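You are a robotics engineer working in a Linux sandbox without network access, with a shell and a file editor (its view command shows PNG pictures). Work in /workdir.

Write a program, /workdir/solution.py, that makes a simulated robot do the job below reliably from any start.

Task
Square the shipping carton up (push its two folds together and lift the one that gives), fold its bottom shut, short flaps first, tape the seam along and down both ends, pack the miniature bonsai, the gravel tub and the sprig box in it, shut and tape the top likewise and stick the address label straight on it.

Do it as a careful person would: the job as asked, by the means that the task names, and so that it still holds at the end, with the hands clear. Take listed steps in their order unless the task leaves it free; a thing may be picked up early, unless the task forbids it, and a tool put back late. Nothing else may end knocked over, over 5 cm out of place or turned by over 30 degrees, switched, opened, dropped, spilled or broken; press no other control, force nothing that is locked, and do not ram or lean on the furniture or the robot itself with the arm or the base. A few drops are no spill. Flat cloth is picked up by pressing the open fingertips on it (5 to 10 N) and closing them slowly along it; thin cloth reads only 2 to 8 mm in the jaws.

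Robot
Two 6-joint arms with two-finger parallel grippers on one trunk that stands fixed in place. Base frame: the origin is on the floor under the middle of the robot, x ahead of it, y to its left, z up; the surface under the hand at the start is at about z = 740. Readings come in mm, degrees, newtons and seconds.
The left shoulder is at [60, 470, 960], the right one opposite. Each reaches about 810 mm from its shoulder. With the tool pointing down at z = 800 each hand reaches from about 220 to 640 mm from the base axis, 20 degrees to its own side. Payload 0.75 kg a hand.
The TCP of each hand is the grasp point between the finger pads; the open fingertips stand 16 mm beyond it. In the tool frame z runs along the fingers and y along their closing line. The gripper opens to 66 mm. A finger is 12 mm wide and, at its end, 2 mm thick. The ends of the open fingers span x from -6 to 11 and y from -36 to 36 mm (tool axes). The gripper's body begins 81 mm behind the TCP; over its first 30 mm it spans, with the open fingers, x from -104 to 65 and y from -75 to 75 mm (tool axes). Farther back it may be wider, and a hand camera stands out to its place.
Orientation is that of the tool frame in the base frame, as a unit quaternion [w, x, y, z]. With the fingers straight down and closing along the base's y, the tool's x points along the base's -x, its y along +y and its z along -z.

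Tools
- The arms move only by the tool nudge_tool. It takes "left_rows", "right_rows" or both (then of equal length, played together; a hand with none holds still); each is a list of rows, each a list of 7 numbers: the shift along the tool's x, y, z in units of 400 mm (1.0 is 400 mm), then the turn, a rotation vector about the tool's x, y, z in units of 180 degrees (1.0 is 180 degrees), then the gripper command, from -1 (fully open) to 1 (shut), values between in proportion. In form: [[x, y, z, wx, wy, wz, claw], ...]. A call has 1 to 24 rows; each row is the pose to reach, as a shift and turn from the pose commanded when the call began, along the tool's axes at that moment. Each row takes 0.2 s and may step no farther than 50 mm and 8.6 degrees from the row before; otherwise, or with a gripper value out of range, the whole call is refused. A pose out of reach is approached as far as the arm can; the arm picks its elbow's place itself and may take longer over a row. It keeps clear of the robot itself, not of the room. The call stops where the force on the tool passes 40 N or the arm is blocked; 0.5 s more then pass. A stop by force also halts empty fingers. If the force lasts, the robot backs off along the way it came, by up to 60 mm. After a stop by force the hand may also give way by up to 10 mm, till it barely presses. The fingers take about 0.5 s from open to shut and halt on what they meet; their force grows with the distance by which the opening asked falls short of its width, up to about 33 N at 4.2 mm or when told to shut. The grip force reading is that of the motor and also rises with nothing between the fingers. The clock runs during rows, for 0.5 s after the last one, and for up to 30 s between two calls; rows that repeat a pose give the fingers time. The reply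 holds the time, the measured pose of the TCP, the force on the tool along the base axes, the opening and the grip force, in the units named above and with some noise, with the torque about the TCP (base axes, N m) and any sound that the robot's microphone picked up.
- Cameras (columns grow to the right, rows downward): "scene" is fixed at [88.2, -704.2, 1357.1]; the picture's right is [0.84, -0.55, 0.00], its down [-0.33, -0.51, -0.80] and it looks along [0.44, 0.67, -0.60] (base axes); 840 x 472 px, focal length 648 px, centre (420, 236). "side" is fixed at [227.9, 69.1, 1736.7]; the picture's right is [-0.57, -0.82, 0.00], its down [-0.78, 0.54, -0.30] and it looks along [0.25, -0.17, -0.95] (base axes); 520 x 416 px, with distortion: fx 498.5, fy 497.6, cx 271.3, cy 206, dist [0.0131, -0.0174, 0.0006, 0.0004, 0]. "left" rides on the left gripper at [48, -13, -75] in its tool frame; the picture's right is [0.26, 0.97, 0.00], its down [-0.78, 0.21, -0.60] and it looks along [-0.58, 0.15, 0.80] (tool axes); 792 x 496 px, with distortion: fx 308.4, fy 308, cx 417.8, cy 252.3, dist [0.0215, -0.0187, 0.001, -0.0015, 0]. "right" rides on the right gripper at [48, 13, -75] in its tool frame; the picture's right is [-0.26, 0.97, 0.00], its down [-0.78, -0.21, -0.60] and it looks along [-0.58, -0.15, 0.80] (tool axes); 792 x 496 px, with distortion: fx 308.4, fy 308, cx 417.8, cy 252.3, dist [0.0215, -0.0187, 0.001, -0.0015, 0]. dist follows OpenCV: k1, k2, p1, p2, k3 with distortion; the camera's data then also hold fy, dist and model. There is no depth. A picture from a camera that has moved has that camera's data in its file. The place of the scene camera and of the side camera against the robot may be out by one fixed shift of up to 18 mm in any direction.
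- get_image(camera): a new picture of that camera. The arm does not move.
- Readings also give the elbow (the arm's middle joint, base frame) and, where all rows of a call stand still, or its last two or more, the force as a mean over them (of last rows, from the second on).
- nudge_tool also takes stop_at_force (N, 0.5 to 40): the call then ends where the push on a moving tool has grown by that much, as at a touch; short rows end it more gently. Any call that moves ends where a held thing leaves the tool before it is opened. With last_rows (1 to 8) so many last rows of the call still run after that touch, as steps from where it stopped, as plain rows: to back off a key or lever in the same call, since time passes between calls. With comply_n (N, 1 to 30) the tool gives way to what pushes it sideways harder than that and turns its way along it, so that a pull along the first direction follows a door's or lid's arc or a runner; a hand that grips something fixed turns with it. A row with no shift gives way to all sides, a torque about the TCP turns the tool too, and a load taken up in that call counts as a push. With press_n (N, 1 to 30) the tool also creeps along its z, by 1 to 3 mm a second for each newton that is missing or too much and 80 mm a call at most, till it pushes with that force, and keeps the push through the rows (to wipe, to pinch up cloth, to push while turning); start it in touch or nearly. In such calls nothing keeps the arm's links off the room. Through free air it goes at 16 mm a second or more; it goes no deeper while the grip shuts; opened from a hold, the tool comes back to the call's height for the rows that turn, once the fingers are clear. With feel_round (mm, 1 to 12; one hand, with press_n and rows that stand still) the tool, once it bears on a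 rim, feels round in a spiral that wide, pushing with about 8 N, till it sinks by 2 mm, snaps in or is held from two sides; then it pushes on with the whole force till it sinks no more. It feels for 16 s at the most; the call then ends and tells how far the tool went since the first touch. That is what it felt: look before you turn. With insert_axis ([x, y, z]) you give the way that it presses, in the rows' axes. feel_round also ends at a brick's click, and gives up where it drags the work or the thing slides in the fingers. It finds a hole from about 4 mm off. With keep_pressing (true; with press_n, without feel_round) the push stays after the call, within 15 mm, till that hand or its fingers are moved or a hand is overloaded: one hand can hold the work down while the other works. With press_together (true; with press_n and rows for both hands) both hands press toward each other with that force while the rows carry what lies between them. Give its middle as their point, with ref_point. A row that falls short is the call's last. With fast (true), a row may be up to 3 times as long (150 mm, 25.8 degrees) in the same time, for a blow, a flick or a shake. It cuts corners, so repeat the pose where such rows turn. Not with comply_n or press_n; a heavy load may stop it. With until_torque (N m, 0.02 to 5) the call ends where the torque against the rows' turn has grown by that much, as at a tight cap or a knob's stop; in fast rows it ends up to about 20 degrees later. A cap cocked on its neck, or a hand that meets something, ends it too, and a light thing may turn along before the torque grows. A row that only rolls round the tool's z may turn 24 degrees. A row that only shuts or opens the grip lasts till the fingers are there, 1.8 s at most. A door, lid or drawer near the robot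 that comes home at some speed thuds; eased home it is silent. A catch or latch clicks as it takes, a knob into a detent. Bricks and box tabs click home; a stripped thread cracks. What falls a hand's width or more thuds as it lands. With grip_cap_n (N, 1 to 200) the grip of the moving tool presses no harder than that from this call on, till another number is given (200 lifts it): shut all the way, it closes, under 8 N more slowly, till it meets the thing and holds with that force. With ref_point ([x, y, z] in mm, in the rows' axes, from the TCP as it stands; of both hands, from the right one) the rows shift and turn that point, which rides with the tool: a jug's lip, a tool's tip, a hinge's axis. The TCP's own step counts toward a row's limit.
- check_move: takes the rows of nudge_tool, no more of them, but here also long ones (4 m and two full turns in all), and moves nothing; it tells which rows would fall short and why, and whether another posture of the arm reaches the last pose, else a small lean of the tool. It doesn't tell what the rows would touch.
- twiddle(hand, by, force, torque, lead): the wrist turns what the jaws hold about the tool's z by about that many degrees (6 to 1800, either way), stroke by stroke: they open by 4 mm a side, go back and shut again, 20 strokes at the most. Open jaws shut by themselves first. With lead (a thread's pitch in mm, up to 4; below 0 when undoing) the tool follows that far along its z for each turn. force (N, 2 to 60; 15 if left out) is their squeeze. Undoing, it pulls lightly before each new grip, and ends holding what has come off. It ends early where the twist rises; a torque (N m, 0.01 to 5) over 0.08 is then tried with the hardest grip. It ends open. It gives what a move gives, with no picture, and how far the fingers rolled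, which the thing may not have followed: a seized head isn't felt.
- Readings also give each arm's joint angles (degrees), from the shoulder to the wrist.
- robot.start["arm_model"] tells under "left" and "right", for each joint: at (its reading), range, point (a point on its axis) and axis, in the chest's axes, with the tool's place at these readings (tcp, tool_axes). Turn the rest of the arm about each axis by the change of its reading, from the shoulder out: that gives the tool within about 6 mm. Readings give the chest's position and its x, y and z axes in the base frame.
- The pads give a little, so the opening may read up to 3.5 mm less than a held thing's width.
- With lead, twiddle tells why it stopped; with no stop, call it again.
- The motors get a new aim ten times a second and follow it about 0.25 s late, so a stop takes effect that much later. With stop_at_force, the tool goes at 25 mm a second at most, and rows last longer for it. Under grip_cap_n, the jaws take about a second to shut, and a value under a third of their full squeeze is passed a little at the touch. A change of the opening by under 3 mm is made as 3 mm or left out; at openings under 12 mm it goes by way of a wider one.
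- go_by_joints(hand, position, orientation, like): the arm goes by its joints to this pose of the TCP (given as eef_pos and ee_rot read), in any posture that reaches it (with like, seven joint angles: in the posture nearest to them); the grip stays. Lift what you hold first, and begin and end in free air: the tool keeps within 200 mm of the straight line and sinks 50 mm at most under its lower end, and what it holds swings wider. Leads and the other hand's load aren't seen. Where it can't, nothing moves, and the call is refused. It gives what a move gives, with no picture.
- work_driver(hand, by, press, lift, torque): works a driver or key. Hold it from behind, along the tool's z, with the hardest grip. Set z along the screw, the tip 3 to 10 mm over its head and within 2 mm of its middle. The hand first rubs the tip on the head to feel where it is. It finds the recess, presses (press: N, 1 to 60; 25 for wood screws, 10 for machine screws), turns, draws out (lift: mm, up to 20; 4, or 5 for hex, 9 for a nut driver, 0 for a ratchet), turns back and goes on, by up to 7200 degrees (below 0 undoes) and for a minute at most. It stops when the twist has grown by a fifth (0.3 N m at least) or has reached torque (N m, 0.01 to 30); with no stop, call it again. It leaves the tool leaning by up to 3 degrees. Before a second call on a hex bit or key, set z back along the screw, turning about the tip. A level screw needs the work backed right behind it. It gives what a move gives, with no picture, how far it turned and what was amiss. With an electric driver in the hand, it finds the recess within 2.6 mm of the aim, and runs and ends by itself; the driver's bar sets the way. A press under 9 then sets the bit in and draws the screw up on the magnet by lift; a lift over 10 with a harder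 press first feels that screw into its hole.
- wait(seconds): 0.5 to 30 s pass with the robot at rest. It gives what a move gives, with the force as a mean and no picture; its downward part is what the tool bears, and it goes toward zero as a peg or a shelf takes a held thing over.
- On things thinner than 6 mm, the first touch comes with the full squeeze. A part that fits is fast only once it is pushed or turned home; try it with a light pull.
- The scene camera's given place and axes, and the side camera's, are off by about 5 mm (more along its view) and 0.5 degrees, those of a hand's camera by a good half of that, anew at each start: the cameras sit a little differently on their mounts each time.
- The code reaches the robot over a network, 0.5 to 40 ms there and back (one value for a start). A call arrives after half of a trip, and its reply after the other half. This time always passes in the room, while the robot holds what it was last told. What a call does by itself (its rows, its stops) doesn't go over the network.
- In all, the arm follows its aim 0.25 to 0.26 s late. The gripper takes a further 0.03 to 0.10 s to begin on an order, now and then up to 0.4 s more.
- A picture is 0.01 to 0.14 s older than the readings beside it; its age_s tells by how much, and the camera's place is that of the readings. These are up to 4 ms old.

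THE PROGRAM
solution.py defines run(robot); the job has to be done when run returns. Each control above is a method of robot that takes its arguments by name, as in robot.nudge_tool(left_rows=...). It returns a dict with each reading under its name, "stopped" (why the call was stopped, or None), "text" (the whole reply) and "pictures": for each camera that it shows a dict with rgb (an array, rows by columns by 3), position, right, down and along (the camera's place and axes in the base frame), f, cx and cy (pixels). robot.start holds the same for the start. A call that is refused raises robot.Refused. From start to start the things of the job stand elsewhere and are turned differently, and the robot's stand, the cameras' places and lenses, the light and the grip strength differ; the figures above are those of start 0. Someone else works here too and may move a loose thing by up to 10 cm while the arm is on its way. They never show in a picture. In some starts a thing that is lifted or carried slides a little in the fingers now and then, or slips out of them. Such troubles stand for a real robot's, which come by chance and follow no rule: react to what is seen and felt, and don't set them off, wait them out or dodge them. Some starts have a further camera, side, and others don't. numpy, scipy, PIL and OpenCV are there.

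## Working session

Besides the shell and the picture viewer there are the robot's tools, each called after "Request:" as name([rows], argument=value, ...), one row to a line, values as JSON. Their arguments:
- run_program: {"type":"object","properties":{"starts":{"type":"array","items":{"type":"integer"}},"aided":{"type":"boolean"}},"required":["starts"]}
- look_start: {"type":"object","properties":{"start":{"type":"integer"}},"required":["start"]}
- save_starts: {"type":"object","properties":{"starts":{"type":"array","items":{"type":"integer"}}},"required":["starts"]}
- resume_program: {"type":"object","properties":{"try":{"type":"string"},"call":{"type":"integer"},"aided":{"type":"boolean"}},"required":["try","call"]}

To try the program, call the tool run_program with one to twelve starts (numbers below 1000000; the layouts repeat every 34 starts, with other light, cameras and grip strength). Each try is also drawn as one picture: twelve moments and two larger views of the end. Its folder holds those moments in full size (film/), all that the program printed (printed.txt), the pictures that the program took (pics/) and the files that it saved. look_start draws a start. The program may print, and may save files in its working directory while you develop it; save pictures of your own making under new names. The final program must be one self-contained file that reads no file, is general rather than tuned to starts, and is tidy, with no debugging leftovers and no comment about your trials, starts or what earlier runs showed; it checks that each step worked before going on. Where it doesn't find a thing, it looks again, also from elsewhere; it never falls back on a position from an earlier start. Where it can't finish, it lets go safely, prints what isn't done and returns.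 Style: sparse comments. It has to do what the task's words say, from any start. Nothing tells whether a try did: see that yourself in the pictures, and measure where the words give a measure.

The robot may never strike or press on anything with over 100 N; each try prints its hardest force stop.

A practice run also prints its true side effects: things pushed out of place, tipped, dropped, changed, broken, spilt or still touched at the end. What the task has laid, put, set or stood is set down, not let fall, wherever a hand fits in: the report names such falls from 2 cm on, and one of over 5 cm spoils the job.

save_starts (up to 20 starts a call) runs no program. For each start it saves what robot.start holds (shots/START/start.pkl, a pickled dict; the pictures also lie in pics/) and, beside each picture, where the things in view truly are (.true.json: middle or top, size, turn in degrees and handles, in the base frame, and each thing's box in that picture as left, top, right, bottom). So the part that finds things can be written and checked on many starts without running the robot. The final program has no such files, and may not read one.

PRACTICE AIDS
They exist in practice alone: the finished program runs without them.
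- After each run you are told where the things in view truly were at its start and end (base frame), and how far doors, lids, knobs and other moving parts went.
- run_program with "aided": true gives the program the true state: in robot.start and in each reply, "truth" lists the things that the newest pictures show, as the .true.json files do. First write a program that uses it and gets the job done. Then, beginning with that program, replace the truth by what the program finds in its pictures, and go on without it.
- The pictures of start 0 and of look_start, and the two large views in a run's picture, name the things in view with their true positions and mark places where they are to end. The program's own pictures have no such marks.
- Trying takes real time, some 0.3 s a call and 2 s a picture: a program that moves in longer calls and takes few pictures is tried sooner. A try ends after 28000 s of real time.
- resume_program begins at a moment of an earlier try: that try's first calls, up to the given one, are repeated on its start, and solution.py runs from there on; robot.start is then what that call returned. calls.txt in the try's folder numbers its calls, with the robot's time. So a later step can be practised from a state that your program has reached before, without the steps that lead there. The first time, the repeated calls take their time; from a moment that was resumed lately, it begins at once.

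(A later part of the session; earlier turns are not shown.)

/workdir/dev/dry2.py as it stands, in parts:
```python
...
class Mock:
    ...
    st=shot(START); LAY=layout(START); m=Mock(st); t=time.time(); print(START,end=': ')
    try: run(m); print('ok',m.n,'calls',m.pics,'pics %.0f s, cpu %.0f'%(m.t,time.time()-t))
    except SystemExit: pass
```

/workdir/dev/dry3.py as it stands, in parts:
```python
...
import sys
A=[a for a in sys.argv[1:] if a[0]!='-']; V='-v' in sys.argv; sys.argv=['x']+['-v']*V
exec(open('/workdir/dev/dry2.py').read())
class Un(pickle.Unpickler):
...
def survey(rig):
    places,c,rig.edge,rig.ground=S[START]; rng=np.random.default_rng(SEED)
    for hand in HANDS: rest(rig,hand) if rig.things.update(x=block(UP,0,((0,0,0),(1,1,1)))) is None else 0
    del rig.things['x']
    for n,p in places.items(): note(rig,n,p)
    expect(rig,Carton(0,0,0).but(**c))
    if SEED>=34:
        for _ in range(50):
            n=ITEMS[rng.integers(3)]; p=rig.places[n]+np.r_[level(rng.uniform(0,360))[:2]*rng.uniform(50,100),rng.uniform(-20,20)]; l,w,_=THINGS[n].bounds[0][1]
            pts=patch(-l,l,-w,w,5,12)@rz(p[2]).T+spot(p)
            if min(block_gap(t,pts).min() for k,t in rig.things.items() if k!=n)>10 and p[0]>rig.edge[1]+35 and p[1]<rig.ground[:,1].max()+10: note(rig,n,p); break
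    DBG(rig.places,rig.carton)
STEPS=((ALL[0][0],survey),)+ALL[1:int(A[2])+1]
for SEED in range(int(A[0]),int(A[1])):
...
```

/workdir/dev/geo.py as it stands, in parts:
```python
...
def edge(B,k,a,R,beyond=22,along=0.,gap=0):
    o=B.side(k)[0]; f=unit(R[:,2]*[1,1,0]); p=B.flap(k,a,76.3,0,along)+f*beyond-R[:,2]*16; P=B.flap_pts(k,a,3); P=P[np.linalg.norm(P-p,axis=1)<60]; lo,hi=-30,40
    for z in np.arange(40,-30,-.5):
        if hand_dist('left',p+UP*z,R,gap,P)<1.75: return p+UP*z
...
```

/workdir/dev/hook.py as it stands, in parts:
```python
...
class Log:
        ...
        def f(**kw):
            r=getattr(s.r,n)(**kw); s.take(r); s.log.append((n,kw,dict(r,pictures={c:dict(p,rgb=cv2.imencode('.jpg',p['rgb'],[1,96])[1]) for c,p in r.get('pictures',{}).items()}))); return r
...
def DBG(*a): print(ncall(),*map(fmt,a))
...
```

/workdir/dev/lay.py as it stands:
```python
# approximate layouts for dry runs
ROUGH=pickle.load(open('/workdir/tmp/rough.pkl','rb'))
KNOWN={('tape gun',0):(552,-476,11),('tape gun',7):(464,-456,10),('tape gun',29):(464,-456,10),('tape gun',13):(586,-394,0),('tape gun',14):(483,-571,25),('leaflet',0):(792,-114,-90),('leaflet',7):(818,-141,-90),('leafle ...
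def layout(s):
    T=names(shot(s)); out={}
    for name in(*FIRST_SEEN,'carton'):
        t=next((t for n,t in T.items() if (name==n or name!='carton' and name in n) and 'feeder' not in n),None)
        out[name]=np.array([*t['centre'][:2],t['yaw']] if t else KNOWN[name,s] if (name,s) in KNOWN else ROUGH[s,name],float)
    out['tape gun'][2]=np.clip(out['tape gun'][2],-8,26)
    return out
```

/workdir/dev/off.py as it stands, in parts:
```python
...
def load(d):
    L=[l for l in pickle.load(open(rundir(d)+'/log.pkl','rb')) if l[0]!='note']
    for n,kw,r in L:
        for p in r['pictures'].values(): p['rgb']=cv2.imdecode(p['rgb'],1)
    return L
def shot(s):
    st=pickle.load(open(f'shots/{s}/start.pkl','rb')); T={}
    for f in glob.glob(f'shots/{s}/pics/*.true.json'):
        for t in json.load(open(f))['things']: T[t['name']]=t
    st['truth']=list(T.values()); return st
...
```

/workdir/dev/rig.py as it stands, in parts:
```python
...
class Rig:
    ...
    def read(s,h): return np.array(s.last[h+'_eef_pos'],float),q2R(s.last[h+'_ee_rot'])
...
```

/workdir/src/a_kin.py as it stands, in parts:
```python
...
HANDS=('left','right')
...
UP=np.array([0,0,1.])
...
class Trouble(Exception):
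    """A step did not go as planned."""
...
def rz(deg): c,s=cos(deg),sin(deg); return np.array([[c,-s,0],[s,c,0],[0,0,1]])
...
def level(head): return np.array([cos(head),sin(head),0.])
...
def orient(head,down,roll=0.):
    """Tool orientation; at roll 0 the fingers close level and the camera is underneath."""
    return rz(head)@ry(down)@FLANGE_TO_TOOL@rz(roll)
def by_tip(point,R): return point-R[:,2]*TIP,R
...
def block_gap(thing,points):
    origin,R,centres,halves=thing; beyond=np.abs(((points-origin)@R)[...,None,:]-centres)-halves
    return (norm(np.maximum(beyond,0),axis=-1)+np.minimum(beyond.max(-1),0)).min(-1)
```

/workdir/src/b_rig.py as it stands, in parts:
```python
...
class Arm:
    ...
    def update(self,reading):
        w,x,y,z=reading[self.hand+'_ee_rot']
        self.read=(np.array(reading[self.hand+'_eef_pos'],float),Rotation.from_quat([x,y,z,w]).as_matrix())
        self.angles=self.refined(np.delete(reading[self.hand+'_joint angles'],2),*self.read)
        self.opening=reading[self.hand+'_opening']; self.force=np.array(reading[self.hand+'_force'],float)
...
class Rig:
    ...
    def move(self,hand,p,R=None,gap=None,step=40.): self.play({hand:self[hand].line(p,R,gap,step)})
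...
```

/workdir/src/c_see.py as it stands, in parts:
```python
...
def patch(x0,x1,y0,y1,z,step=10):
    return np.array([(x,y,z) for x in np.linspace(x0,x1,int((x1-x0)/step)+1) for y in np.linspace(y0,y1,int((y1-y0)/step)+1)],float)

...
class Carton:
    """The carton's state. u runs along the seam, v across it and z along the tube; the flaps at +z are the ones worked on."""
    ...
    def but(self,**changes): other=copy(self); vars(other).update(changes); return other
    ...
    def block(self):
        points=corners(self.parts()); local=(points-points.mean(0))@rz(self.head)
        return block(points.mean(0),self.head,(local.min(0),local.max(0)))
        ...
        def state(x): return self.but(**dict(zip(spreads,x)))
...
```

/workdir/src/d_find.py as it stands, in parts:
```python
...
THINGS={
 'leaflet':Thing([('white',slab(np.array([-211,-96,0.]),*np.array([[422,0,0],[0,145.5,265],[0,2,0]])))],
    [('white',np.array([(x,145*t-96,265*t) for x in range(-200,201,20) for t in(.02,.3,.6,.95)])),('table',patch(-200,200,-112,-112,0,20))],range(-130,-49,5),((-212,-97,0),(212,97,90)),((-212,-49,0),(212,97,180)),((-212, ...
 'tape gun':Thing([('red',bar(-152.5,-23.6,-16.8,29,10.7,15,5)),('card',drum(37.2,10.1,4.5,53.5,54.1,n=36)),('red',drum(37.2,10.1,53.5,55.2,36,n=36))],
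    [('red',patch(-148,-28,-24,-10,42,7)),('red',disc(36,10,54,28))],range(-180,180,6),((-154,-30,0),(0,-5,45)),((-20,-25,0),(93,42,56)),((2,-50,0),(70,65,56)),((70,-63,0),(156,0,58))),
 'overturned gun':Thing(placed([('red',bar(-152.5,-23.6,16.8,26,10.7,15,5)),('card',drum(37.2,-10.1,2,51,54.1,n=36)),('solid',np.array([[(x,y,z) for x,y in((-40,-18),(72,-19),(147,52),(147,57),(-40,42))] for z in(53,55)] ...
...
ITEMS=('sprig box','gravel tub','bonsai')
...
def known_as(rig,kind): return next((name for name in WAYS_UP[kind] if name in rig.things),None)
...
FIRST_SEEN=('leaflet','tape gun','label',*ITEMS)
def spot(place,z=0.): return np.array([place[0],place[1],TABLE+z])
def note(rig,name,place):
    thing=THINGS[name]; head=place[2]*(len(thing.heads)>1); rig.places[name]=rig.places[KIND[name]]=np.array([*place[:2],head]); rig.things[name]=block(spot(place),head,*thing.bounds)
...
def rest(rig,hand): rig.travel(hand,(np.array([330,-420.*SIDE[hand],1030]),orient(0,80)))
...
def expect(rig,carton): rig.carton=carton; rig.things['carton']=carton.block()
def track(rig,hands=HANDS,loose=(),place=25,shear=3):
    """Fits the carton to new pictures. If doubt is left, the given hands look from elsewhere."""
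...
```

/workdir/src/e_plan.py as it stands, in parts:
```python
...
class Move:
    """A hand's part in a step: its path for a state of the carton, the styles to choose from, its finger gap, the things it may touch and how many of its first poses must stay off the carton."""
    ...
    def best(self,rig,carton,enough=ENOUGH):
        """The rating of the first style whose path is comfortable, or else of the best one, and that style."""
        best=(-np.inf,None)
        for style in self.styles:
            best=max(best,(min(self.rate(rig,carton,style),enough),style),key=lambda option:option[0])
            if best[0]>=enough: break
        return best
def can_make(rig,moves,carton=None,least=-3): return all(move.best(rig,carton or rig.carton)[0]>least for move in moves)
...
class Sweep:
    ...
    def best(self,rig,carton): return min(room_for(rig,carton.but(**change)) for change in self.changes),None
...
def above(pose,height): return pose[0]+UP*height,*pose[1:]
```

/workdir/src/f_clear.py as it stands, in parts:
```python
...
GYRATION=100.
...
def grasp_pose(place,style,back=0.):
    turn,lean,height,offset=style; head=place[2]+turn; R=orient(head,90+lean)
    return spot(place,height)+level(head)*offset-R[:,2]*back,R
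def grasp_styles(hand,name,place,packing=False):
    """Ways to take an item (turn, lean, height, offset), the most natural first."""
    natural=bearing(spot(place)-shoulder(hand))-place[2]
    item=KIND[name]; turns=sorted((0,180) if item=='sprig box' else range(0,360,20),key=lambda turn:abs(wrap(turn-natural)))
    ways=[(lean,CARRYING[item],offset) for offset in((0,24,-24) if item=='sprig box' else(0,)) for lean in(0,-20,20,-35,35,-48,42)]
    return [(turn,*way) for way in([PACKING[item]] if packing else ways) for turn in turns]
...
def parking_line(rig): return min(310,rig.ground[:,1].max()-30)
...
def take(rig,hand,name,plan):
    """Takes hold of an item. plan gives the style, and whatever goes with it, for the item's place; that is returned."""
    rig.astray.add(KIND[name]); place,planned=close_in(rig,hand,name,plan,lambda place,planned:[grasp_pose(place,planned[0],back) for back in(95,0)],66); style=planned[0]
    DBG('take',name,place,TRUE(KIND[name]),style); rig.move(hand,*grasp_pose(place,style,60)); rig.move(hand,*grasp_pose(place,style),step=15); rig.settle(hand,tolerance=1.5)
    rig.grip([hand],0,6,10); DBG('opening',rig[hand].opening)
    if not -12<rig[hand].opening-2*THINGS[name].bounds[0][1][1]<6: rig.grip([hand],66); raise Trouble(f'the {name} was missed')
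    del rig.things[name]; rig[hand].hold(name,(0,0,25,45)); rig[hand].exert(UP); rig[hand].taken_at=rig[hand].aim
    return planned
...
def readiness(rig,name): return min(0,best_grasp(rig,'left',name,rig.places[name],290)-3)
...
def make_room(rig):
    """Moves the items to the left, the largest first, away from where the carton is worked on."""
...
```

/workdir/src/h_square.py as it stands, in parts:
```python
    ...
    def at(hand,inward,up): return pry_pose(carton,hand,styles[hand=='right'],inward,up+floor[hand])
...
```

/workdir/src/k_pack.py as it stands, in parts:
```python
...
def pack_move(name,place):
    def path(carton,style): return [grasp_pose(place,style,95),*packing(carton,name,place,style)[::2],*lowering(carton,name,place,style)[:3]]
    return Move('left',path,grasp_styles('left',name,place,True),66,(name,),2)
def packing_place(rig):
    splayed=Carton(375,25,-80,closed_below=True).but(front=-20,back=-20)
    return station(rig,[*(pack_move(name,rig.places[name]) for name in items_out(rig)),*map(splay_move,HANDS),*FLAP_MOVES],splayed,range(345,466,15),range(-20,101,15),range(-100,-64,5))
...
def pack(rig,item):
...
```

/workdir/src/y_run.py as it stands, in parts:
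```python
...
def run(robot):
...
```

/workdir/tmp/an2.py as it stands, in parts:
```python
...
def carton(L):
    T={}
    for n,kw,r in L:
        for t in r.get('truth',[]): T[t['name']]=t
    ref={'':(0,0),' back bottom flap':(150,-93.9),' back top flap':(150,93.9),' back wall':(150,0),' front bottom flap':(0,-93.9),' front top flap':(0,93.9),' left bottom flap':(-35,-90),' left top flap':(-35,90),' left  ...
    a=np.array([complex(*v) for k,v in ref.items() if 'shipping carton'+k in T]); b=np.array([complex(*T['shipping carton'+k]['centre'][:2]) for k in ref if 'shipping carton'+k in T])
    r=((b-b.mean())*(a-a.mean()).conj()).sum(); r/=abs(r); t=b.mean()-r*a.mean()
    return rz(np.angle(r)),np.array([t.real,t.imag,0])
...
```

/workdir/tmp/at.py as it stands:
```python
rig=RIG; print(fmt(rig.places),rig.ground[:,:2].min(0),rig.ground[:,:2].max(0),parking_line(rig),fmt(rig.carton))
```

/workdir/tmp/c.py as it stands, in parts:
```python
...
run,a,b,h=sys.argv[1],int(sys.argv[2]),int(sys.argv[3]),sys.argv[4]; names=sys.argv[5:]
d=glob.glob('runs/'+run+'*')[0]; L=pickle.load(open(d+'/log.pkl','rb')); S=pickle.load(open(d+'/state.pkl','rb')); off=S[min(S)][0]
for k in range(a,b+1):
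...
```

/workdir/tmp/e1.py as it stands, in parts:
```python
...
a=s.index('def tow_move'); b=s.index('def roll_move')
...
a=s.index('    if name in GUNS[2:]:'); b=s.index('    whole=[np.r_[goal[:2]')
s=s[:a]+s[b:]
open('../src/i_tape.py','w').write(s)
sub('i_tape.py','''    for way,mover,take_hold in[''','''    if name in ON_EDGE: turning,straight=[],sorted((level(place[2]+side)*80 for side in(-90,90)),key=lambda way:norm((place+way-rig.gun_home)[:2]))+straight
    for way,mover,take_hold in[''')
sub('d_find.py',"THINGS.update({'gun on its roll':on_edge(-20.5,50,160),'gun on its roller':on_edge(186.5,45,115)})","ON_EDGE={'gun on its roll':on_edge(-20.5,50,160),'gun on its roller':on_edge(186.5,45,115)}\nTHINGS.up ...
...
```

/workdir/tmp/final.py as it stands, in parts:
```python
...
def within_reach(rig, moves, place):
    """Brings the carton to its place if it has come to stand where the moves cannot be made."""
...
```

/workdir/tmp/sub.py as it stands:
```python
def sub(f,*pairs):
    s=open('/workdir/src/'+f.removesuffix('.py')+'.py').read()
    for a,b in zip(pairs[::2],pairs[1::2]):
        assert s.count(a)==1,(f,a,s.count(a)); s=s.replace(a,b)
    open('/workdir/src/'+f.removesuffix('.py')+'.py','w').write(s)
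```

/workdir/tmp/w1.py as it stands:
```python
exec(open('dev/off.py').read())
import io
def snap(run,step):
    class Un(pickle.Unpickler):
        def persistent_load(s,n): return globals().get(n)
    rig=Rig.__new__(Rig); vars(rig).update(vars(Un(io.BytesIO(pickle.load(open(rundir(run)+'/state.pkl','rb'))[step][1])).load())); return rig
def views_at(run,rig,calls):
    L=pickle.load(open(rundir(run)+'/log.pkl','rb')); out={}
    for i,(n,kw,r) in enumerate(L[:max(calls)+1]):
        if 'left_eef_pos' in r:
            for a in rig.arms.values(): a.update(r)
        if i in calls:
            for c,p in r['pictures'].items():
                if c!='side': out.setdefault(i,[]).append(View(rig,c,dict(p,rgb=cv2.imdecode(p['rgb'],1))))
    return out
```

```bash
cd /workdir && cat src/g_flaps.py src/j_turn.py
```

```text
#: Folding the flaps
BENT=31.
def ledge_pose(carton,hand,roll,angle,up=0.):
    """Level fingers on the top edge of the short flap on the hand's side."""
    R=orient(carton.head+90+90*SIDE[hand],angle/5,roll*SIDE[hand]); upward=unit(UP-R[:,2]*R[2,2])
    return by_tip(carton.flap(hand,angle,carton.FLAP)+R[:,2]*21+upward*11.2+UP*up,R)
def poke_pose(carton,hand,roll,angle,off=5.):
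    """Shut fingertips on the face of the short flap on the hand's side."""
    out=carton.wall(hand)[1]; lean=np.interp(angle,[15,100,135,165],[36,26,15,5]); R=frame(-UP*cos(lean)-out*sin(lean),out)@rz(roll*SIDE[hand]-90)
    return by_tip(carton.flap(hand,angle,np.interp(angle,[50,100,150],[60,45,40]),off,-30*(hand=='right')),R)
def crease_pose(carton,name,roll,angle,back=0.):
    """The left hand pinching the end of a long flap."""
    upward=UP*cos(angle)-carton.wall(name)[1]*sin(angle); R=frame(carton.d*cos(15)-upward*sin(15),cross(upward,carton.d))@rz(roll)
    return carton.flap(name,angle,57,0,-84)-R[:,2]*back,R
def ledge_move(hand): return Move(hand,lambda carton,roll:[ledge_pose(carton,hand,roll,*at) for at in((0,40),(0,0),(60,0))],(90,-90))
def poke_move(hand):
    def path(carton,roll):
        first=max(15,getattr(carton,hand)-11)
        return [above(poke_pose(carton,hand,roll,first,20),45),*(poke_pose(carton,hand,roll,a) for a in np.linspace(first,150,3))]
    return Move(hand,path,(-60,-90,-120,120,90,60))
def crease_move(name,goal=None):
    def path(carton,roll):
        first=getattr(carton,name); last=carton.toward(goal or carton,1)
        return [crease_pose(carton,name,roll,first,65),*(crease_pose(carton.toward(last,t),name,roll,first) for t in(0,.33,.66)),*(crease_pose(last,name,roll,*at) for at in((first,0),(35,0),(70,0),(40,65)))]
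    return Move('left',path,(0,180),40)
def carry_move(start): return Move('left',lambda carton,roll:crease_move('front',carton).path(start,roll),(0,180),40)
FLAP_MOVES=[*map(ledge_move,HANDS),*map(poke_move,HANDS),crease_move('back'),crease_move('front')]
def pinch(rig,hands):
    rig.grip(hands,0); DBG('pinch',[rig[hand].opening for hand in hands])
    for hand in hands: rig[hand].held='carton'
    if min(rig[hand].opening for hand in hands)<1: raise Trouble('a flap was missed')
def start_short_flaps(rig):
    """Presses the upright short flaps down by their top edges, which does not skew the carton."""
    for _ in range(3):
        hands=[hand for hand in HANDS if getattr(rig.carton,hand)<17]
        if not hands: return
        carton,*rolls=approach(rig,*map(ledge_move,HANDS))
        def at(angle,up): return {hand:ledge_pose(carton,hand,roll,angle,up) for hand,roll in zip(HANDS,rolls)}
        rig.move_both(at(0,6)); rig.settle(*HANDS)
        for angle in(0,8,16,26,40,60): rig.move_both(at(angle,-5 if angle else -2),4)
        DBG_LOOK('edge'); rig.play({hand:[at(*step)[hand] for step in((50,4),(40,4),(30,4),(20,4),(10,40))] for hand in HANDS})
        expect(rig,carton.but(left=26,right=26)); track(rig,loose=HANDS)
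    raise Trouble('the short flaps did not bend')
def fold_short_flaps(rig):
    """Overbends the short flaps. The right hand then keeps its flap down, as the contents do not let that one go far."""
    start_short_flaps(rig); hands=HANDS; most={'left':150,'right':110 if rig.carton.closed_below else 150}
    for attempt in range(3):
        carton,*rolls=approach(rig,*map(poke_move,hands)); rolls=dict(zip(hands,rolls)); first={hand:max(15,getattr(carton,hand)-11) for hand in hands}
        def arc(hand,start,end): return [poke_pose(carton,hand,rolls[hand],a) for a in np.linspace(start,end,8)]
        rig.move_both({hand:poke_pose(carton,hand,rolls[hand],first[hand],20) for hand in hands}); rig.settle(*hands)
        for start,end in((15,60),(60,100),(100,150)):
            for hand in hands: rig[hand].exert(carton.wall(hand)[1]*2*(end>100)-UP*2*(end>60))
            rig.play({hand:arc(hand,*np.clip([start,end],first[hand],most[hand])) for hand in hands})
        DBG_LOOK('over'); rig.wait(15+7*attempt); rig['left'].exert(); rig['right'].exert(-UP*2); rig['right'].held='carton'
        rig.play({hand:arc(hand,most[hand]-5,70 if hand=='left' else 94) for hand in hands}); rig.withdraw(left=UP*110-carton.d*20)
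        expect(rig,carton.but(left=86,right=94)); hands=('left',)
        if track(rig,hands,hands).left>72: return
    if rig.carton.left<55: raise Trouble('the left short flap does not stay down')
def pinch_flap(rig,name,goal=None):
    """Pinches the end of a long flap and, given a goal, carries the carton there. Returns the hand's roll."""
    goal=goal and goal.but(shear=rig.carton.shear); carton,roll=approach(rig,crease_move(name,goal)); angle=getattr(carton,name)
    rig.move('left',*crease_pose(carton,name,roll,angle,50)); rig.settle('left'); rig.move('left',*crease_pose(carton,name,roll,angle),step=15); rig.settle('left'); pinch(rig,['left'])
    if goal:
        rig.play({'left':[crease_pose(carton.toward(goal,t),name,roll,angle) for t in np.linspace(0,1,int(apart(carton,goal)/18)+2)[1:]]})
        expect(rig,carton.toward(goal,1)); rig.settle('left')
    return roll
def free_flap(rig,name,roll,angle):
    rig.grip(['left'],24); rig['left'].hold(None); rig.move('left',*crease_pose(rig.carton,name,roll,angle,65),step=15)
    expect(rig,rig.carton.but(**{name:angle})); return getattr(track(rig,('left',),(name,)),name)
def within_reach(rig,moves,place):
    """Brings the carton to its place if it has come to stand where the moves cannot be made."""
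    if can_make(rig,moves): return
    goal=place(rig)
    if apart(goal,rig.carton)<5: return
    if rig.carton.front>70: return carry_caged(rig,goal)
    name=max(('front','back'),key=lambda name:crease_move(name,goal).best(rig,rig.carton)[0])
    free_flap(rig,name,pinch_flap(rig,name,goal),getattr(rig.carton,name))
def crease(rig,name,goal=None):
    """Bends a long flap inward until it stays half shut; first it may carry the carton by that flap."""
    for attempt in range(3):
        roll=pinch_flap(rig,name,None if attempt else goal); carton,left=rig.carton,rig['left']; angles=np.linspace(getattr(carton,name),70+4*attempt,4)
        def arc(start,end): return {'left':[crease_pose(carton,name,roll,a) for a in np.linspace(start,end,7)[1:]]}
        for start,end in zip(angles,angles[1:]): left.exert(-UP*8,cross(carton.wall(name)[1],UP)*(.6-.46*sin(end))); rig.play(arc(start,end))
        DBG_LOOK('creased'); rig.wait(15); left.exert(); rig.play(arc(end,40))
        if free_flap(rig,name,roll,40)>BENT: return
    raise Trouble(f'the {name} flap does not stay bent')
def hold_pose(carton,height):
    """The left hand's fingers lying along the seam, their undersides on the edges of the long flaps."""
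    R=orient(carton.head,15)
    return carton.at(-100,0,55.7+height)+R[:,2]*48-R[:,0]*25,R
def press_pose(carton,u,v,turn,down,up=0.):
    R=orient(carton.head+turn,down)
    return by_tip(carton.at(u,v,carton.TOP+1+up)-R[:,0]*6,R)
ASIDE=(-78,58,-56,48)
HOLD_MOVE=Move('left',lambda carton,_:[*(hold_pose(carton,height) for height in(100,50,0)),press_pose(carton,-55,0,0,45),press_pose(carton,*ASIDE)],gap=66)
def hold_shut(rig):
    """Gathers both long flaps under the left hand's fingers and keeps them down."""
    carton,_=approach(rig,HOLD_MOVE); left=rig['left']; force=0.
    rig.move('left',*hold_pose(carton,75)); rig.settle('left'); rig.move('left',*hold_pose(carton,53),step=8); left.held='carton'
    for _ in range(18):
        p,R=left.pose; height=(p-R[:,2]*48+R[:,0]*25-carton.mid)[2]-55.7; force=np.clip(force+left.miss[2]/left.give(UP),0,22); DBG('hold',height,force,MISS('left'))
        if height<5 or height<11 and force>9: break
        left.exert(-UP*force); gap=max(20,2*(69-np.sqrt(carton.FLAP**2-min(height,70)**2)))
        if gap<left.gap-3: rig.play({'left':[(*left.aim,width) for width in(*np.arange(left.gap,gap,-10)[1:],gap,gap)]})
        if height<43 and left.gap: rig.grip(['left'],0,2)
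        rig.play({'left':[hold_pose(carton,height-t*(7 if left.gap else 12)) for t in(.5,1)]})
    else: raise Trouble('the long flaps did not go down')
    left.exert(-UP*np.clip(force,6,10))
    for down,gap in((19,24),(45,30)): rig.move('left',*press_pose(carton,-55,0,0,down),gap)
    expect(rig,carton.but(left=90,right=90,front=90,back=90)); track(rig,('right',))

#: Turning the carton over
DIAGONAL=34.7
def cage_pose(hand,centre,head,angle,roll):
    """An open hand round one upright edge of the carton, which is turned by an angle about its level diagonal."""
    toward=-level(head)*SIDE[hand]; M=spin(-level(head)*angle); R=M@orient(bearing(toward),22*cos(angle),roll)
    return by_tip(centre-toward*111.8-M@cross(UP,toward)*9.9-R[:,0]*6*np.clip(R[:,0]@toward*5,-1,1),R)
def caged_path(carton,goal,hand,roll):
    """The hand's way while it helps to turn the carton over at the goal, or else to slide it there."""
    first,start=carton.head-DIAGONAL,carton.at(0,0,-11)
    if goal.closed_below==carton.closed_below:
        height,roll=(11,0) if carton.closed_below else(-11,roll)
        return [cage_pose(hand,state.at(0,0,height),state.head-DIAGONAL,0,roll) for state in(carton.toward(goal,t) for t in np.linspace(0,1,13))]
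    last,end=goal.head+DIAGONAL,goal.at(0,0,11); path=[cage_pose(hand,start+UP*z,first,0,roll) for z in(0,15,30,50)]
    for t in np.linspace(0,1,31)[1:]: path.append(cage_pose(hand,spot(start+(end-start)*t,171+30*sin(180*t)-25*t*t),first+(last-first)*t,180*t,roll))
    return path+[cage_pose(hand,end+UP*z,last,180,roll) for z in(55,35,20,10,4,0)]
def drawn_back(pose,back,up=0.): return pose[0]-level(bearing(pose[1][:,2]))*back+UP*up,pose[1]
def cage_move(hand,start=None,goal=None):
    """A hand's part in moving the shut carton, for that carton as its start or else as its goal."""
    def path(carton,roll):
        poses=caged_path(start or carton,goal or carton,hand,roll)
        return [drawn_back(poses[0],45),*poses[::3],drawn_back(poses[-1],55,25)]
    return Move(hand,path,(180,0),56)
def carry_caged(rig,goal):
    """Moves the shut carton, holding it by two opposite upright edges."""
    carton,*rolls=approach(rig,*(cage_move(hand,goal=goal) for hand in HANDS)); paths={hand:caged_path(carton,goal,hand,roll) for hand,roll in zip(HANDS,rolls)}
    rig.move_both({h:drawn_back(paths[h][0],5) for h in HANDS},15); rig.settle(*HANDS)
    for part in([0,0,0],[1,2,3],*np.array_split(range(4,len(paths['left'])),4)):
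        if part[0]>len(paths['left'])/2: expect(rig,goal)
        across=unit(paths['right'][part[-1]][0]-paths['left'][part[-1]][0])
        for hand in HANDS: rig[hand].exert(UP*.6-across*SIDE[hand]*6); rig[hand].held='carton'
        rig.play({h:[paths[h][k] for k in part] for h in HANDS}); DBG_LOOK(part[-1])
    for hand in HANDS: rig[hand].exert(); rig[hand].held=None
    rig.grip(HANDS,66,2); rig.move_both({h:drawn_back(paths[h][-1],55,25) for h in HANDS},12); track(rig)
UPRIGHT=Carton(385,5,-95,closed_below=True)
def turn_over(rig):
    """Turns the carton onto its taped bottom."""
    if rig.carton.closed_below: return
    within_reach(rig,[cage_move(hand,goal=UPRIGHT) for hand in HANDS],taping_place); later=packing_place(rig); rig.turning=True
    carry_caged(rig,station(rig,[*(cage_move(hand,start=rig.carton) for hand in HANDS),*(splay_move(hand,later) for hand in HANDS)],UPRIGHT,range(340,446,15),range(-100,51,15),range(-110,-79,5)))
```

```bash
cd /workdir/tmp && python3 - <<'E'
from sub import sub
sub('f_clear',
"""        return by_tip(now.at(75,0,4.5)-level(head)*depth-level(head+90)*GYRATION**2*np.radians(turn)/length,orient(head,*angles))
""","""        R=orient(head,*angles); height=2.8+max(6*R[2,0],-11*R[2,0])
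        return by_tip(now.at(75,0,height)-level(head)*depth-level(head+90)*GYRATION**2*np.radians(turn)/length,R)
""",
"""def grasp_move(hand,name,place,packing=False): return Move(hand,lambda _,style:[grasp_pose(place,style,back) for back in(95,0)],grasp_styles(hand,name,place,packing),66,(name,),2)
""","""def grasp_move(hand,name,place,packing=False):
    def path(_,style): return [*(grasp_pose(place,style,back) for back in(95,0)),*(above(grasp_pose(place,style),lift) for lift in(100,200) if packing)]
    return Move(hand,path,grasp_styles(hand,name,place,packing),66,(name,),2)
""")
sub('k_pack',
"""    goal=packing_place(rig); within_reach(rig,[splay_move""","""    if is_splayed(rig.carton): return
    goal=packing_place(rig); within_reach(rig,[splay_move""",
"""def splay(rig):""","""def is_splayed(carton): return max(carton.front,carton.back)<-10
def splay(rig):""",
"""    rest(rig,'right'); carton=track(rig,loose=('front','back'))
    if max(carton.front,carton.back)>-10: raise""","""    rest(rig,'right')
    if not is_splayed(track(rig,loose=('front','back'))): raise""",
"""    if not can_make(rig,[pack_move(known_as(rig,item),rig.places[item])]): make_room(rig)
    name=known_as(rig,item); within_reach(rig,[pack_move(name,rig.places[name])],packing_place); style,=take(rig,'left',name,lambda place:pack_move(name,place).best(rig,rig.carton)[1:]); place=rig.places[name]
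""","""    if item in rig.packed: return
    if not can_make(rig,[pack_move(known_as(rig,item),rig.places[item])]): make_room(rig)
    name=known_as(rig,item); move=pack_move(name,rig.places[name]); within_reach(rig,[move],packing_place); least=min(move.best(rig,rig.carton)[0],0)-5
    def plan(place):
        rating,style=pack_move(name,place).best(rig,rig.carton)
        if rating<least: raise Trouble(f'the {item} has been moved to where it cannot be packed from')
        return [style]
    style,=take(rig,'left',name,plan); place=rig.places[name]
""",
"""def pack_all(rig):
    for item in ITEMS:
        if item not in rig.packed: pack(rig,item)
""","")
E
cd ..; cat src/y_run.py | sed -n '/^STEPS/,$p'; grep -n "pack_all\|STEPS" dev/*.py tmp/w1.py out bx | cut -c1-160
```

```text
STEPS=(('find the things',survey),('make room for the carton',make_room),('open the carton',open_tube),('stand it up',stand_up),('square it',square),
 ('fold the bottom flaps',fold_flaps),('tape the bottom',tape),('put the tape gun back',put_gun),('turn the carton over',turn_over),('spread the top flaps',splay),('pack the items',pack_all),
 ('fold the top flaps',fold_flaps),('tape the top',tape),('put the tape gun back again',put_gun),('stick the label on',stick_label),('move the hands clear',finish))
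ATTEMPTS=5
def run(robot):
    rig=Rig(robot)
    for number,(name,step) in enumerate(STEPS):
        if DBG_SKIP(rig,number): continue
        for arm in rig.arms.values(): arm.margin=0.
        for attempt in range(ATTEMPTS):
            try:
                if attempt: recover(rig)
                step(rig); break
            except Exception as trouble: print(f'Trouble in the step "{name}": {trouble}'); DBG_TRACE()
        else:
            with suppress(Exception): let_go(rig)
            print('Not done:',', '.join(name for name,_ in STEPS[number:-1])); return
    print('The carton is packed, taped and labelled.')
dev/dry2.py:48:    if VERB: print('==',n,STEPS[n][0],rig.robot.n)
dev/dry3.py:14:S=pickle.load(open('tmp/surveys.pkl','rb')); ALL=STEPS
dev/dry3.py:28:STEPS=((ALL[0][0],survey),)+ALL[1:int(A[2])+1]
dev/dry_more.py:28:    STEPS=tuple((n,_inj(s)) for n,s in STEPS)
dev/hook.py:46:    print(f'== {number} {STEPS[number][0]} #{ncall()}')
dev/hook.py:52:        real_run(ROBOT); f=io.BytesIO(); Pk(f).dump(RIG); SNAP.setdefault(len(STEPS),(ncall(),f.getvalue()))
```

```bash
cd /workdir/tmp && python3 - <<'E'
from sub import sub
sub('y_run',"('pack the items',pack_all),\n ","\n *((f'pack the {item}',partial(pack,item=item)) for item in ITEMS),","ATTEMPTS=5","ATTEMPTS=6")
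s=open('/workdir/dev/dry3.py').read()
s=s.replace("V='-v' in sys.argv;","V='-v' in sys.argv; M='-m' in sys.argv;")
s=s.replace("""    if SEED>=34:
        for _ in range(50):
            n=ITEMS[rng.integers(3)]; p=rig.places[n]""","""    if SEED>=34 and not M: bump(rig,ITEMS[rng.integers(3)],rng)
    DBG(rig.places,rig.carton)
def bump(rig,n,rng):
        for _ in range(50):
            p=rig.places[n]""").replace("""note(rig,n,p); break
    DBG(rig.places,rig.carton)
""","""note(rig,n,p); DBG('bumped',n,p); break
skip=DBG_SKIP
def DBG_SKIP(rig,n):
    skip(rig,n)
    if M and n==10+SEED//34%3: bump(rig,ITEMS[n-10],np.random.default_rng(SEED))
""")
open('/workdir/dev/dry3.py','w').write(s)
E
cd ..; cat dev/dry_more.py; ./bd; (timeout 560 python3 dev/dry3.py 34 68 12 -m > tmp/d1.txt 2>&1 &) ; timeout 560 python3 dev/dry3.py 68 102 12 -m > tmp/d2.txt 2>&1; cat tmp/d1.txt tmp/d2.txt | awk '{printf "%s | ", $0} END {print ""}'
```

```text
View.past=lambda s,c:s
_n=[0]
def _rips(s): _n[0]+=20; return _n[0]
Stroke.rips=property(_rips)
def search(views,marks,low,high,heads,cell=5,taken=()): return LAY['carton'].copy(),1.
View.balls=np.zeros((0,4))
_E=pickle.load(open('/workdir/tmp/edges.pkl','rb'))
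def safe_ground(views): return _E[START%34][1]
def front_edge(views):
    g=safe_ground(0); x=g[:,0].min()-45; e=_E[START%34][0][1]
    return np.array([0,e if abs(e-x)<28 else x])
_skip=DBG_SKIP
def DBG_SKIP(rig,n):
    _skip(rig,n)
    if os.environ.get('AT')==str(n): exec(open('tmp/at.py').read(),globals()); raise SystemExit
INSIDE=TRUE
Carton.support=lambda s,*a:0
_pry=pry
def pry(rig,entry):
    _pry(rig,entry); expect(rig,rig.carton.but(shear=5)); return entry
if os.environ.get('INJECT'):
    def _inj(step):
        done=[]
        def f(rig):
            if not done and rig.carton is not None: done.append(1); recover(rig)
            step(rig)
        return f
    STEPS=tuple((n,_inj(s)) for n,s in STEPS)
34 ok 393 cpu 46 | 35 ok 383 cpu 28 | 36 ok 378 cpu 36 | 37 ok 389 cpu 47 | 38 ok 387 cpu 39 | 39 ok 386 cpu 34 | 40 ok 380 cpu 31 | 41 ok 378 cpu 38 | 42 ok 381 cpu 22 | 43 ok 383 cpu 31 | 44 ok 375 cpu 39 | 45 ok 379 cpu 43 | 46 ok 368 cpu 42 | 47 ok 405 cpu 61 | 68 ok 393 cpu 46 | 69 ok 383 cpu 28 | 70 ok 388 cpu 37 | 71 ok 388 cpu 47 | 72 ok 387 cpu 40 | 73 ok 386 cpu 35 | 74 ok 379 cpu 31 | 75 ok 377 cpu 38 | 76 ok 381 cpu 23 | 77 ok 383 cpu 31 | 78 ok 374 cpu 39 | 79 ok 379 cpu 44 | 80 ok 368 cpu 42 | 81 ok 387 cpu 41 | 82 ok 384 cpu 29 | 
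```

```bash
cd /workdir && cat > dev/dry4.py <<'E'
# Monte Carlo dry run of packing with a moved item, from real states: python3 dev/dry4.py seed_from seed_to [-v]
import sys
A=[a for a in sys.argv[1:] if a[0]!='-']; V='-v' in sys.argv; sys.argv=['x']+['-v']*V
exec(open('/workdir/dev/dry2.py').read())
class Un(pickle.Unpickler):
    def persistent_load(s,n): return globals().get(n)
if not os.path.exists('tmp/packs.pkl'):
    S={}
    for d in sorted(glob.glob('runs/11*')+glob.glob('runs/12*')):
        try: r=vars(Un(io.BytesIO(pickle.load(open(d+'/state.pkl','rb'))[10][1])).load())
        except Exception: continue
        if all(n in r['things'] for n in ITEMS): S[int(d.split('start')[1])%34]=(r['places'],vars(r['carton']),r['edge'],r['ground'])
    pickle.dump(S,open('tmp/packs.pkl','wb')); print(sorted(S))
S=pickle.load(open('tmp/packs.pkl','rb')); ALL=STEPS
def locate(rig,views,name,near=None): note(rig,name,near); return True
def survey(rig):
    places,c,rig.edge,rig.ground=S[START]; rng=np.random.default_rng(SEED); k=SEED//34%3
    for hand in HANDS: rest(rig,hand) if rig.things.update(x=block(UP,0,((0,0,0),(1,1,1)))) is None else 0
    del rig.things['x']; rig.packed=list(ITEMS[:k])
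    for n,p in places.items():
        if n in FIRST_SEEN and n not in rig.packed: note(rig,n,p)
    expect(rig,Carton(0,0,0).but(**c)); n=ITEMS[k]
    for _ in range(50):
        p=rig.places[n]+np.r_[level(rng.uniform(0,360))[:2]*rng.uniform(50,100),rng.uniform(-20,20)]; l,w,_=THINGS[n].bounds[0][1]
        pts=patch(-l,l,-w,w,5,12)@rz(p[2]).T+spot(p)
        if min(block_gap(t,pts).min() for k,t in rig.things.items() if k!=n)>10 and p[0]>rig.edge[1]+35 and p[1]<rig.ground[:,1].max()+10: note(rig,n,p); break
    print(n,p.round(),end=' '); DBG(rig.places,rig.carton)
STEPS=((ALL[0][0],survey),)+ALL[10:13]
for SEED in range(int(A[0]),int(A[1])):
    START=SEED%34
    if START not in S: continue
    m=Mock(shot(START)); t=time.time(); f=io.StringIO()
    try:
        with contextlib.redirect_stdout(sys.stdout if V else f): run(m)
        print(SEED,'ok %.0f'%(time.time()-t),flush=True)
    except SystemExit: print(SEED,'FAIL',f.getvalue().strip()[-300:],'cpu %.0f'%(time.time()-t),flush=True)
E
timeout 100 python3 dev/dry4.py 0 1; (timeout 480 python3 dev/dry4.py 0 204 > tmp/d1.txt 2>&1 &) ; timeout 480 python3 dev/dry4.py 204 408 > tmp/d2.txt 2>&1; cat tmp/d1.txt tmp/d2.txt | grep -c ok; grep -hv " ok" tmp/d1.txt tmp/d2.txt; cat tmp/d1.txt tmp/d2.txt | awk '$2=="ok" && $3>15'
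```

```text
[0, 1, 2, 3, 4, 5, 6, 7, 8, 9, 10, 11, 12, 13, 14, 15, 16, 17, 18, 19, 20, 21, 22, 23, 24, 25, 26, 27, 29, 30, 31, 32, 33]
0 ok 0
311
4 FAIL sprig box [389. 254.  11.] Trouble in the step "pack the sprig box": the items are still in the way
pack:53 make_room:100 the items are still in the way cpu 5
18 FAIL sprig box [387. 263.   2.] Trouble in the step "pack the sprig box": there is no way to move the sprig box aside
pack:53 make_room:96 next_to_park:88 there is no way to move the sprig box aside cpu 1
26 FAIL sprig box [469. 202.  18.] Trouble in the step "pack the sprig box": there is no way to move the sprig box aside
pack:53 make_room:96 next_to_park:88 there is no way to move the sprig box aside cpu 1
113 FAIL sprig box [361. 253.  -0.] Trouble in the step "pack the sprig box": there is no way to move the sprig box aside
pack:53 make_room:96 next_to_park:88 there is no way to move the sprig box aside cpu 0
120 FAIL sprig box [372. 268. -13.] Trouble in the step "pack the sprig box": there is no way to move the sprig box aside
pack:53 make_room:96 next_to_park:88 there is no way to move the sprig box aside cpu 0
226 FAIL sprig box [459. 239.  -9.] Trouble in the step "pack the sprig box": there is no way to move the sprig box aside
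pack:53 make_room:96 next_to_park:88 there is no way to move the sprig box aside cpu 0
328 FAIL sprig box [375. 258.  -8.] Trouble in the step "pack the sprig box": there is no way to move the sprig box aside
pack:53 make_room:96 next_to_park:88 there is no way to move the sprig box aside cpu 0
47 ok 22
```

```bash
cd /workdir/tmp && python3 - <<'E'
from sub import sub
sub('f_clear',"""names=[name for name in items if name not in parked and rig.places[name][1]<parking_line(rig)-15 or readiness(rig,name)<0]""",
"""names=[name for name in items if name not in parked and rig.carton.lying and rig.places[name][1]<parking_line(rig)-15 or readiness(rig,name)<0]""")
E
cd ..; for s in 4 18 26 113 120 226 328; do python3 dev/dry4.py $s $((s+1)) -v | grep -v "^==\|   opening\|track" | cut -c1-200 | head -12; done
```

```text
sprig box [389. 254.  11.]    leaflet=818,-279,-88 tape gun=514,-499,-3.6 label=664,103,-91 sprig box=389,254,10.9 gravel tub=550,410,0 bonsai=500,310,0 <407,86,-89.3 s91.8B 0,0,-20,-21>
   station <390,55,-90.0 s90.0B 0,0,-20,-20> 19.2 9.5,9.2,10,7,10,6.6,10,10,10,10,10
   pinch 2
   take sprig box 389,254,10.9  0,0,36,20
   
   take gravel tub 550,410,0  60,21,58,0
   
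   take bonsai 500,310,0  340,2,34,0
   
The carton is packed, taped and labelled.
4 ok 8
sprig box [387. 263.   2.]    leaflet=822,-275,-88 tape gun=513,-481,12.6 label=608,148,-88 sprig box=387,263,2 gravel tub=470,310,0 bonsai=410,410,0 <359,100,-100.2 s92.5B 0,0,-20,-20>
   station <345,55,-100.0 s90.0B 0,0,-20,-20> 19.5 10,10,10,9.1,10,10,10,10,10,10,10
   pinch 2
   take sprig box 387,263,2  0,0,36,20
   
   take gravel tub 470,310,0  340,21,58,0
   
   take bonsai 410,410,0  0,2,34,0
   
The carton is packed, taped and labelled.
18 ok 13
sprig box [469. 202.  18.]    leaflet=811,-348,-94 tape gun=522,-581,11.9 label=538,105,-92 sprig box=469,202,18.3 gravel tub=350,290,0 bonsai=290,240,0 <362,37,-94.8 s91.4B 0,0,-20,-20>
Trouble in the step "pack the sprig box": there is no way to move the sprig box aside
pack:53 make_room:96 next_to_park:88 there is no way to move the sprig box aside
26 FAIL  cpu 0
sprig box [361. 253.  -0.]    leaflet=865,-107,-90 tape gun=519,-408,8 label=606,267,-90 sprig box=361,253,-0.4 gravel tub=517,312,0 bonsai=410,410,0 <407,85,-89.2 s90.9B 0,0,-20,-20>
   station <390,55,-90.0 s90.0B 0,0,-20,-20> 23 9.2,6.3,7,9.3,10,6.6,10,10,10,10,10
   pinch 2
   take sprig box 361,253,-0.4  180,0,36,20
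   
   take gravel tub 517,312,0  120,21,58,0
   
   take bonsai 410,410,0  0,2,34,0
   
The carton is packed, taped and labelled.
113 ok 12
sprig box [372. 268. -13.]    leaflet=822,-275,-88 tape gun=513,-481,12.6 label=608,148,-88 sprig box=372,268,-13 gravel tub=470,310,0 bonsai=410,410,0 <359,100,-100.2 s92.5B 0,0,-20,-20>
   station <345,55,-100.0 s90.0B 0,0,-20,-20> 19.5 10,10,10,9.1,10,10,10,10,10,10,10
   pinch 2
   take sprig box 372,268,-13  0,0,36,20
   
   take gravel tub 470,310,0  340,21,58,0
   
   take bonsai 410,410,0  0,2,34,0
   
The carton is packed, taped and labelled.
120 ok 14
sprig box [459. 239.  -9.]    leaflet=727,-242,-95 tape gun=401,-585,17.5 label=562,110,-106 sprig box=459,239,-9 gravel tub=550,310,0 bonsai=290,310,0 <361,102,-100.2 s91.9B 0,0,-20,-20>
   station <345,55,-100.0 s90.0B 0,0,-20,-20> 53 9.8,10,10,9.1,10,10,10,10,10,10,10
   pinch 2
   take sprig box 459,239,-9  0,0,36,20
   
   take gravel tub 550,310,0  80,21,58,0
   
   take bonsai 290,310,0  320,2,34,0
   
The carton is packed, taped and labelled.
226 ok 8
sprig box [375. 258.  -8.]    leaflet=727,-242,-95 tape gun=401,-585,17.5 label=562,110,-106 sprig box=375,258,-8.3 gravel tub=550,310,0 bonsai=290,310,0 <361,102,-100.2 s91.9B 0,0,-20,-20>
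   station <345,55,-100.0 s90.0B 0,0,-20,-20> 58 10,10,10,9.1,10,10,10,10,10,10,10
   pinch 2
   take sprig box 375,258,-8.3  0,0,36,20
   
   take gravel tub 550,310,0  80,21,58,0
   
   take bonsai 290,310,0  320,2,34,0
   
The carton is packed, taped and labelled.
328 ok 8
```

```bash
cd /workdir && ./bd
```

```text
(no output)
```

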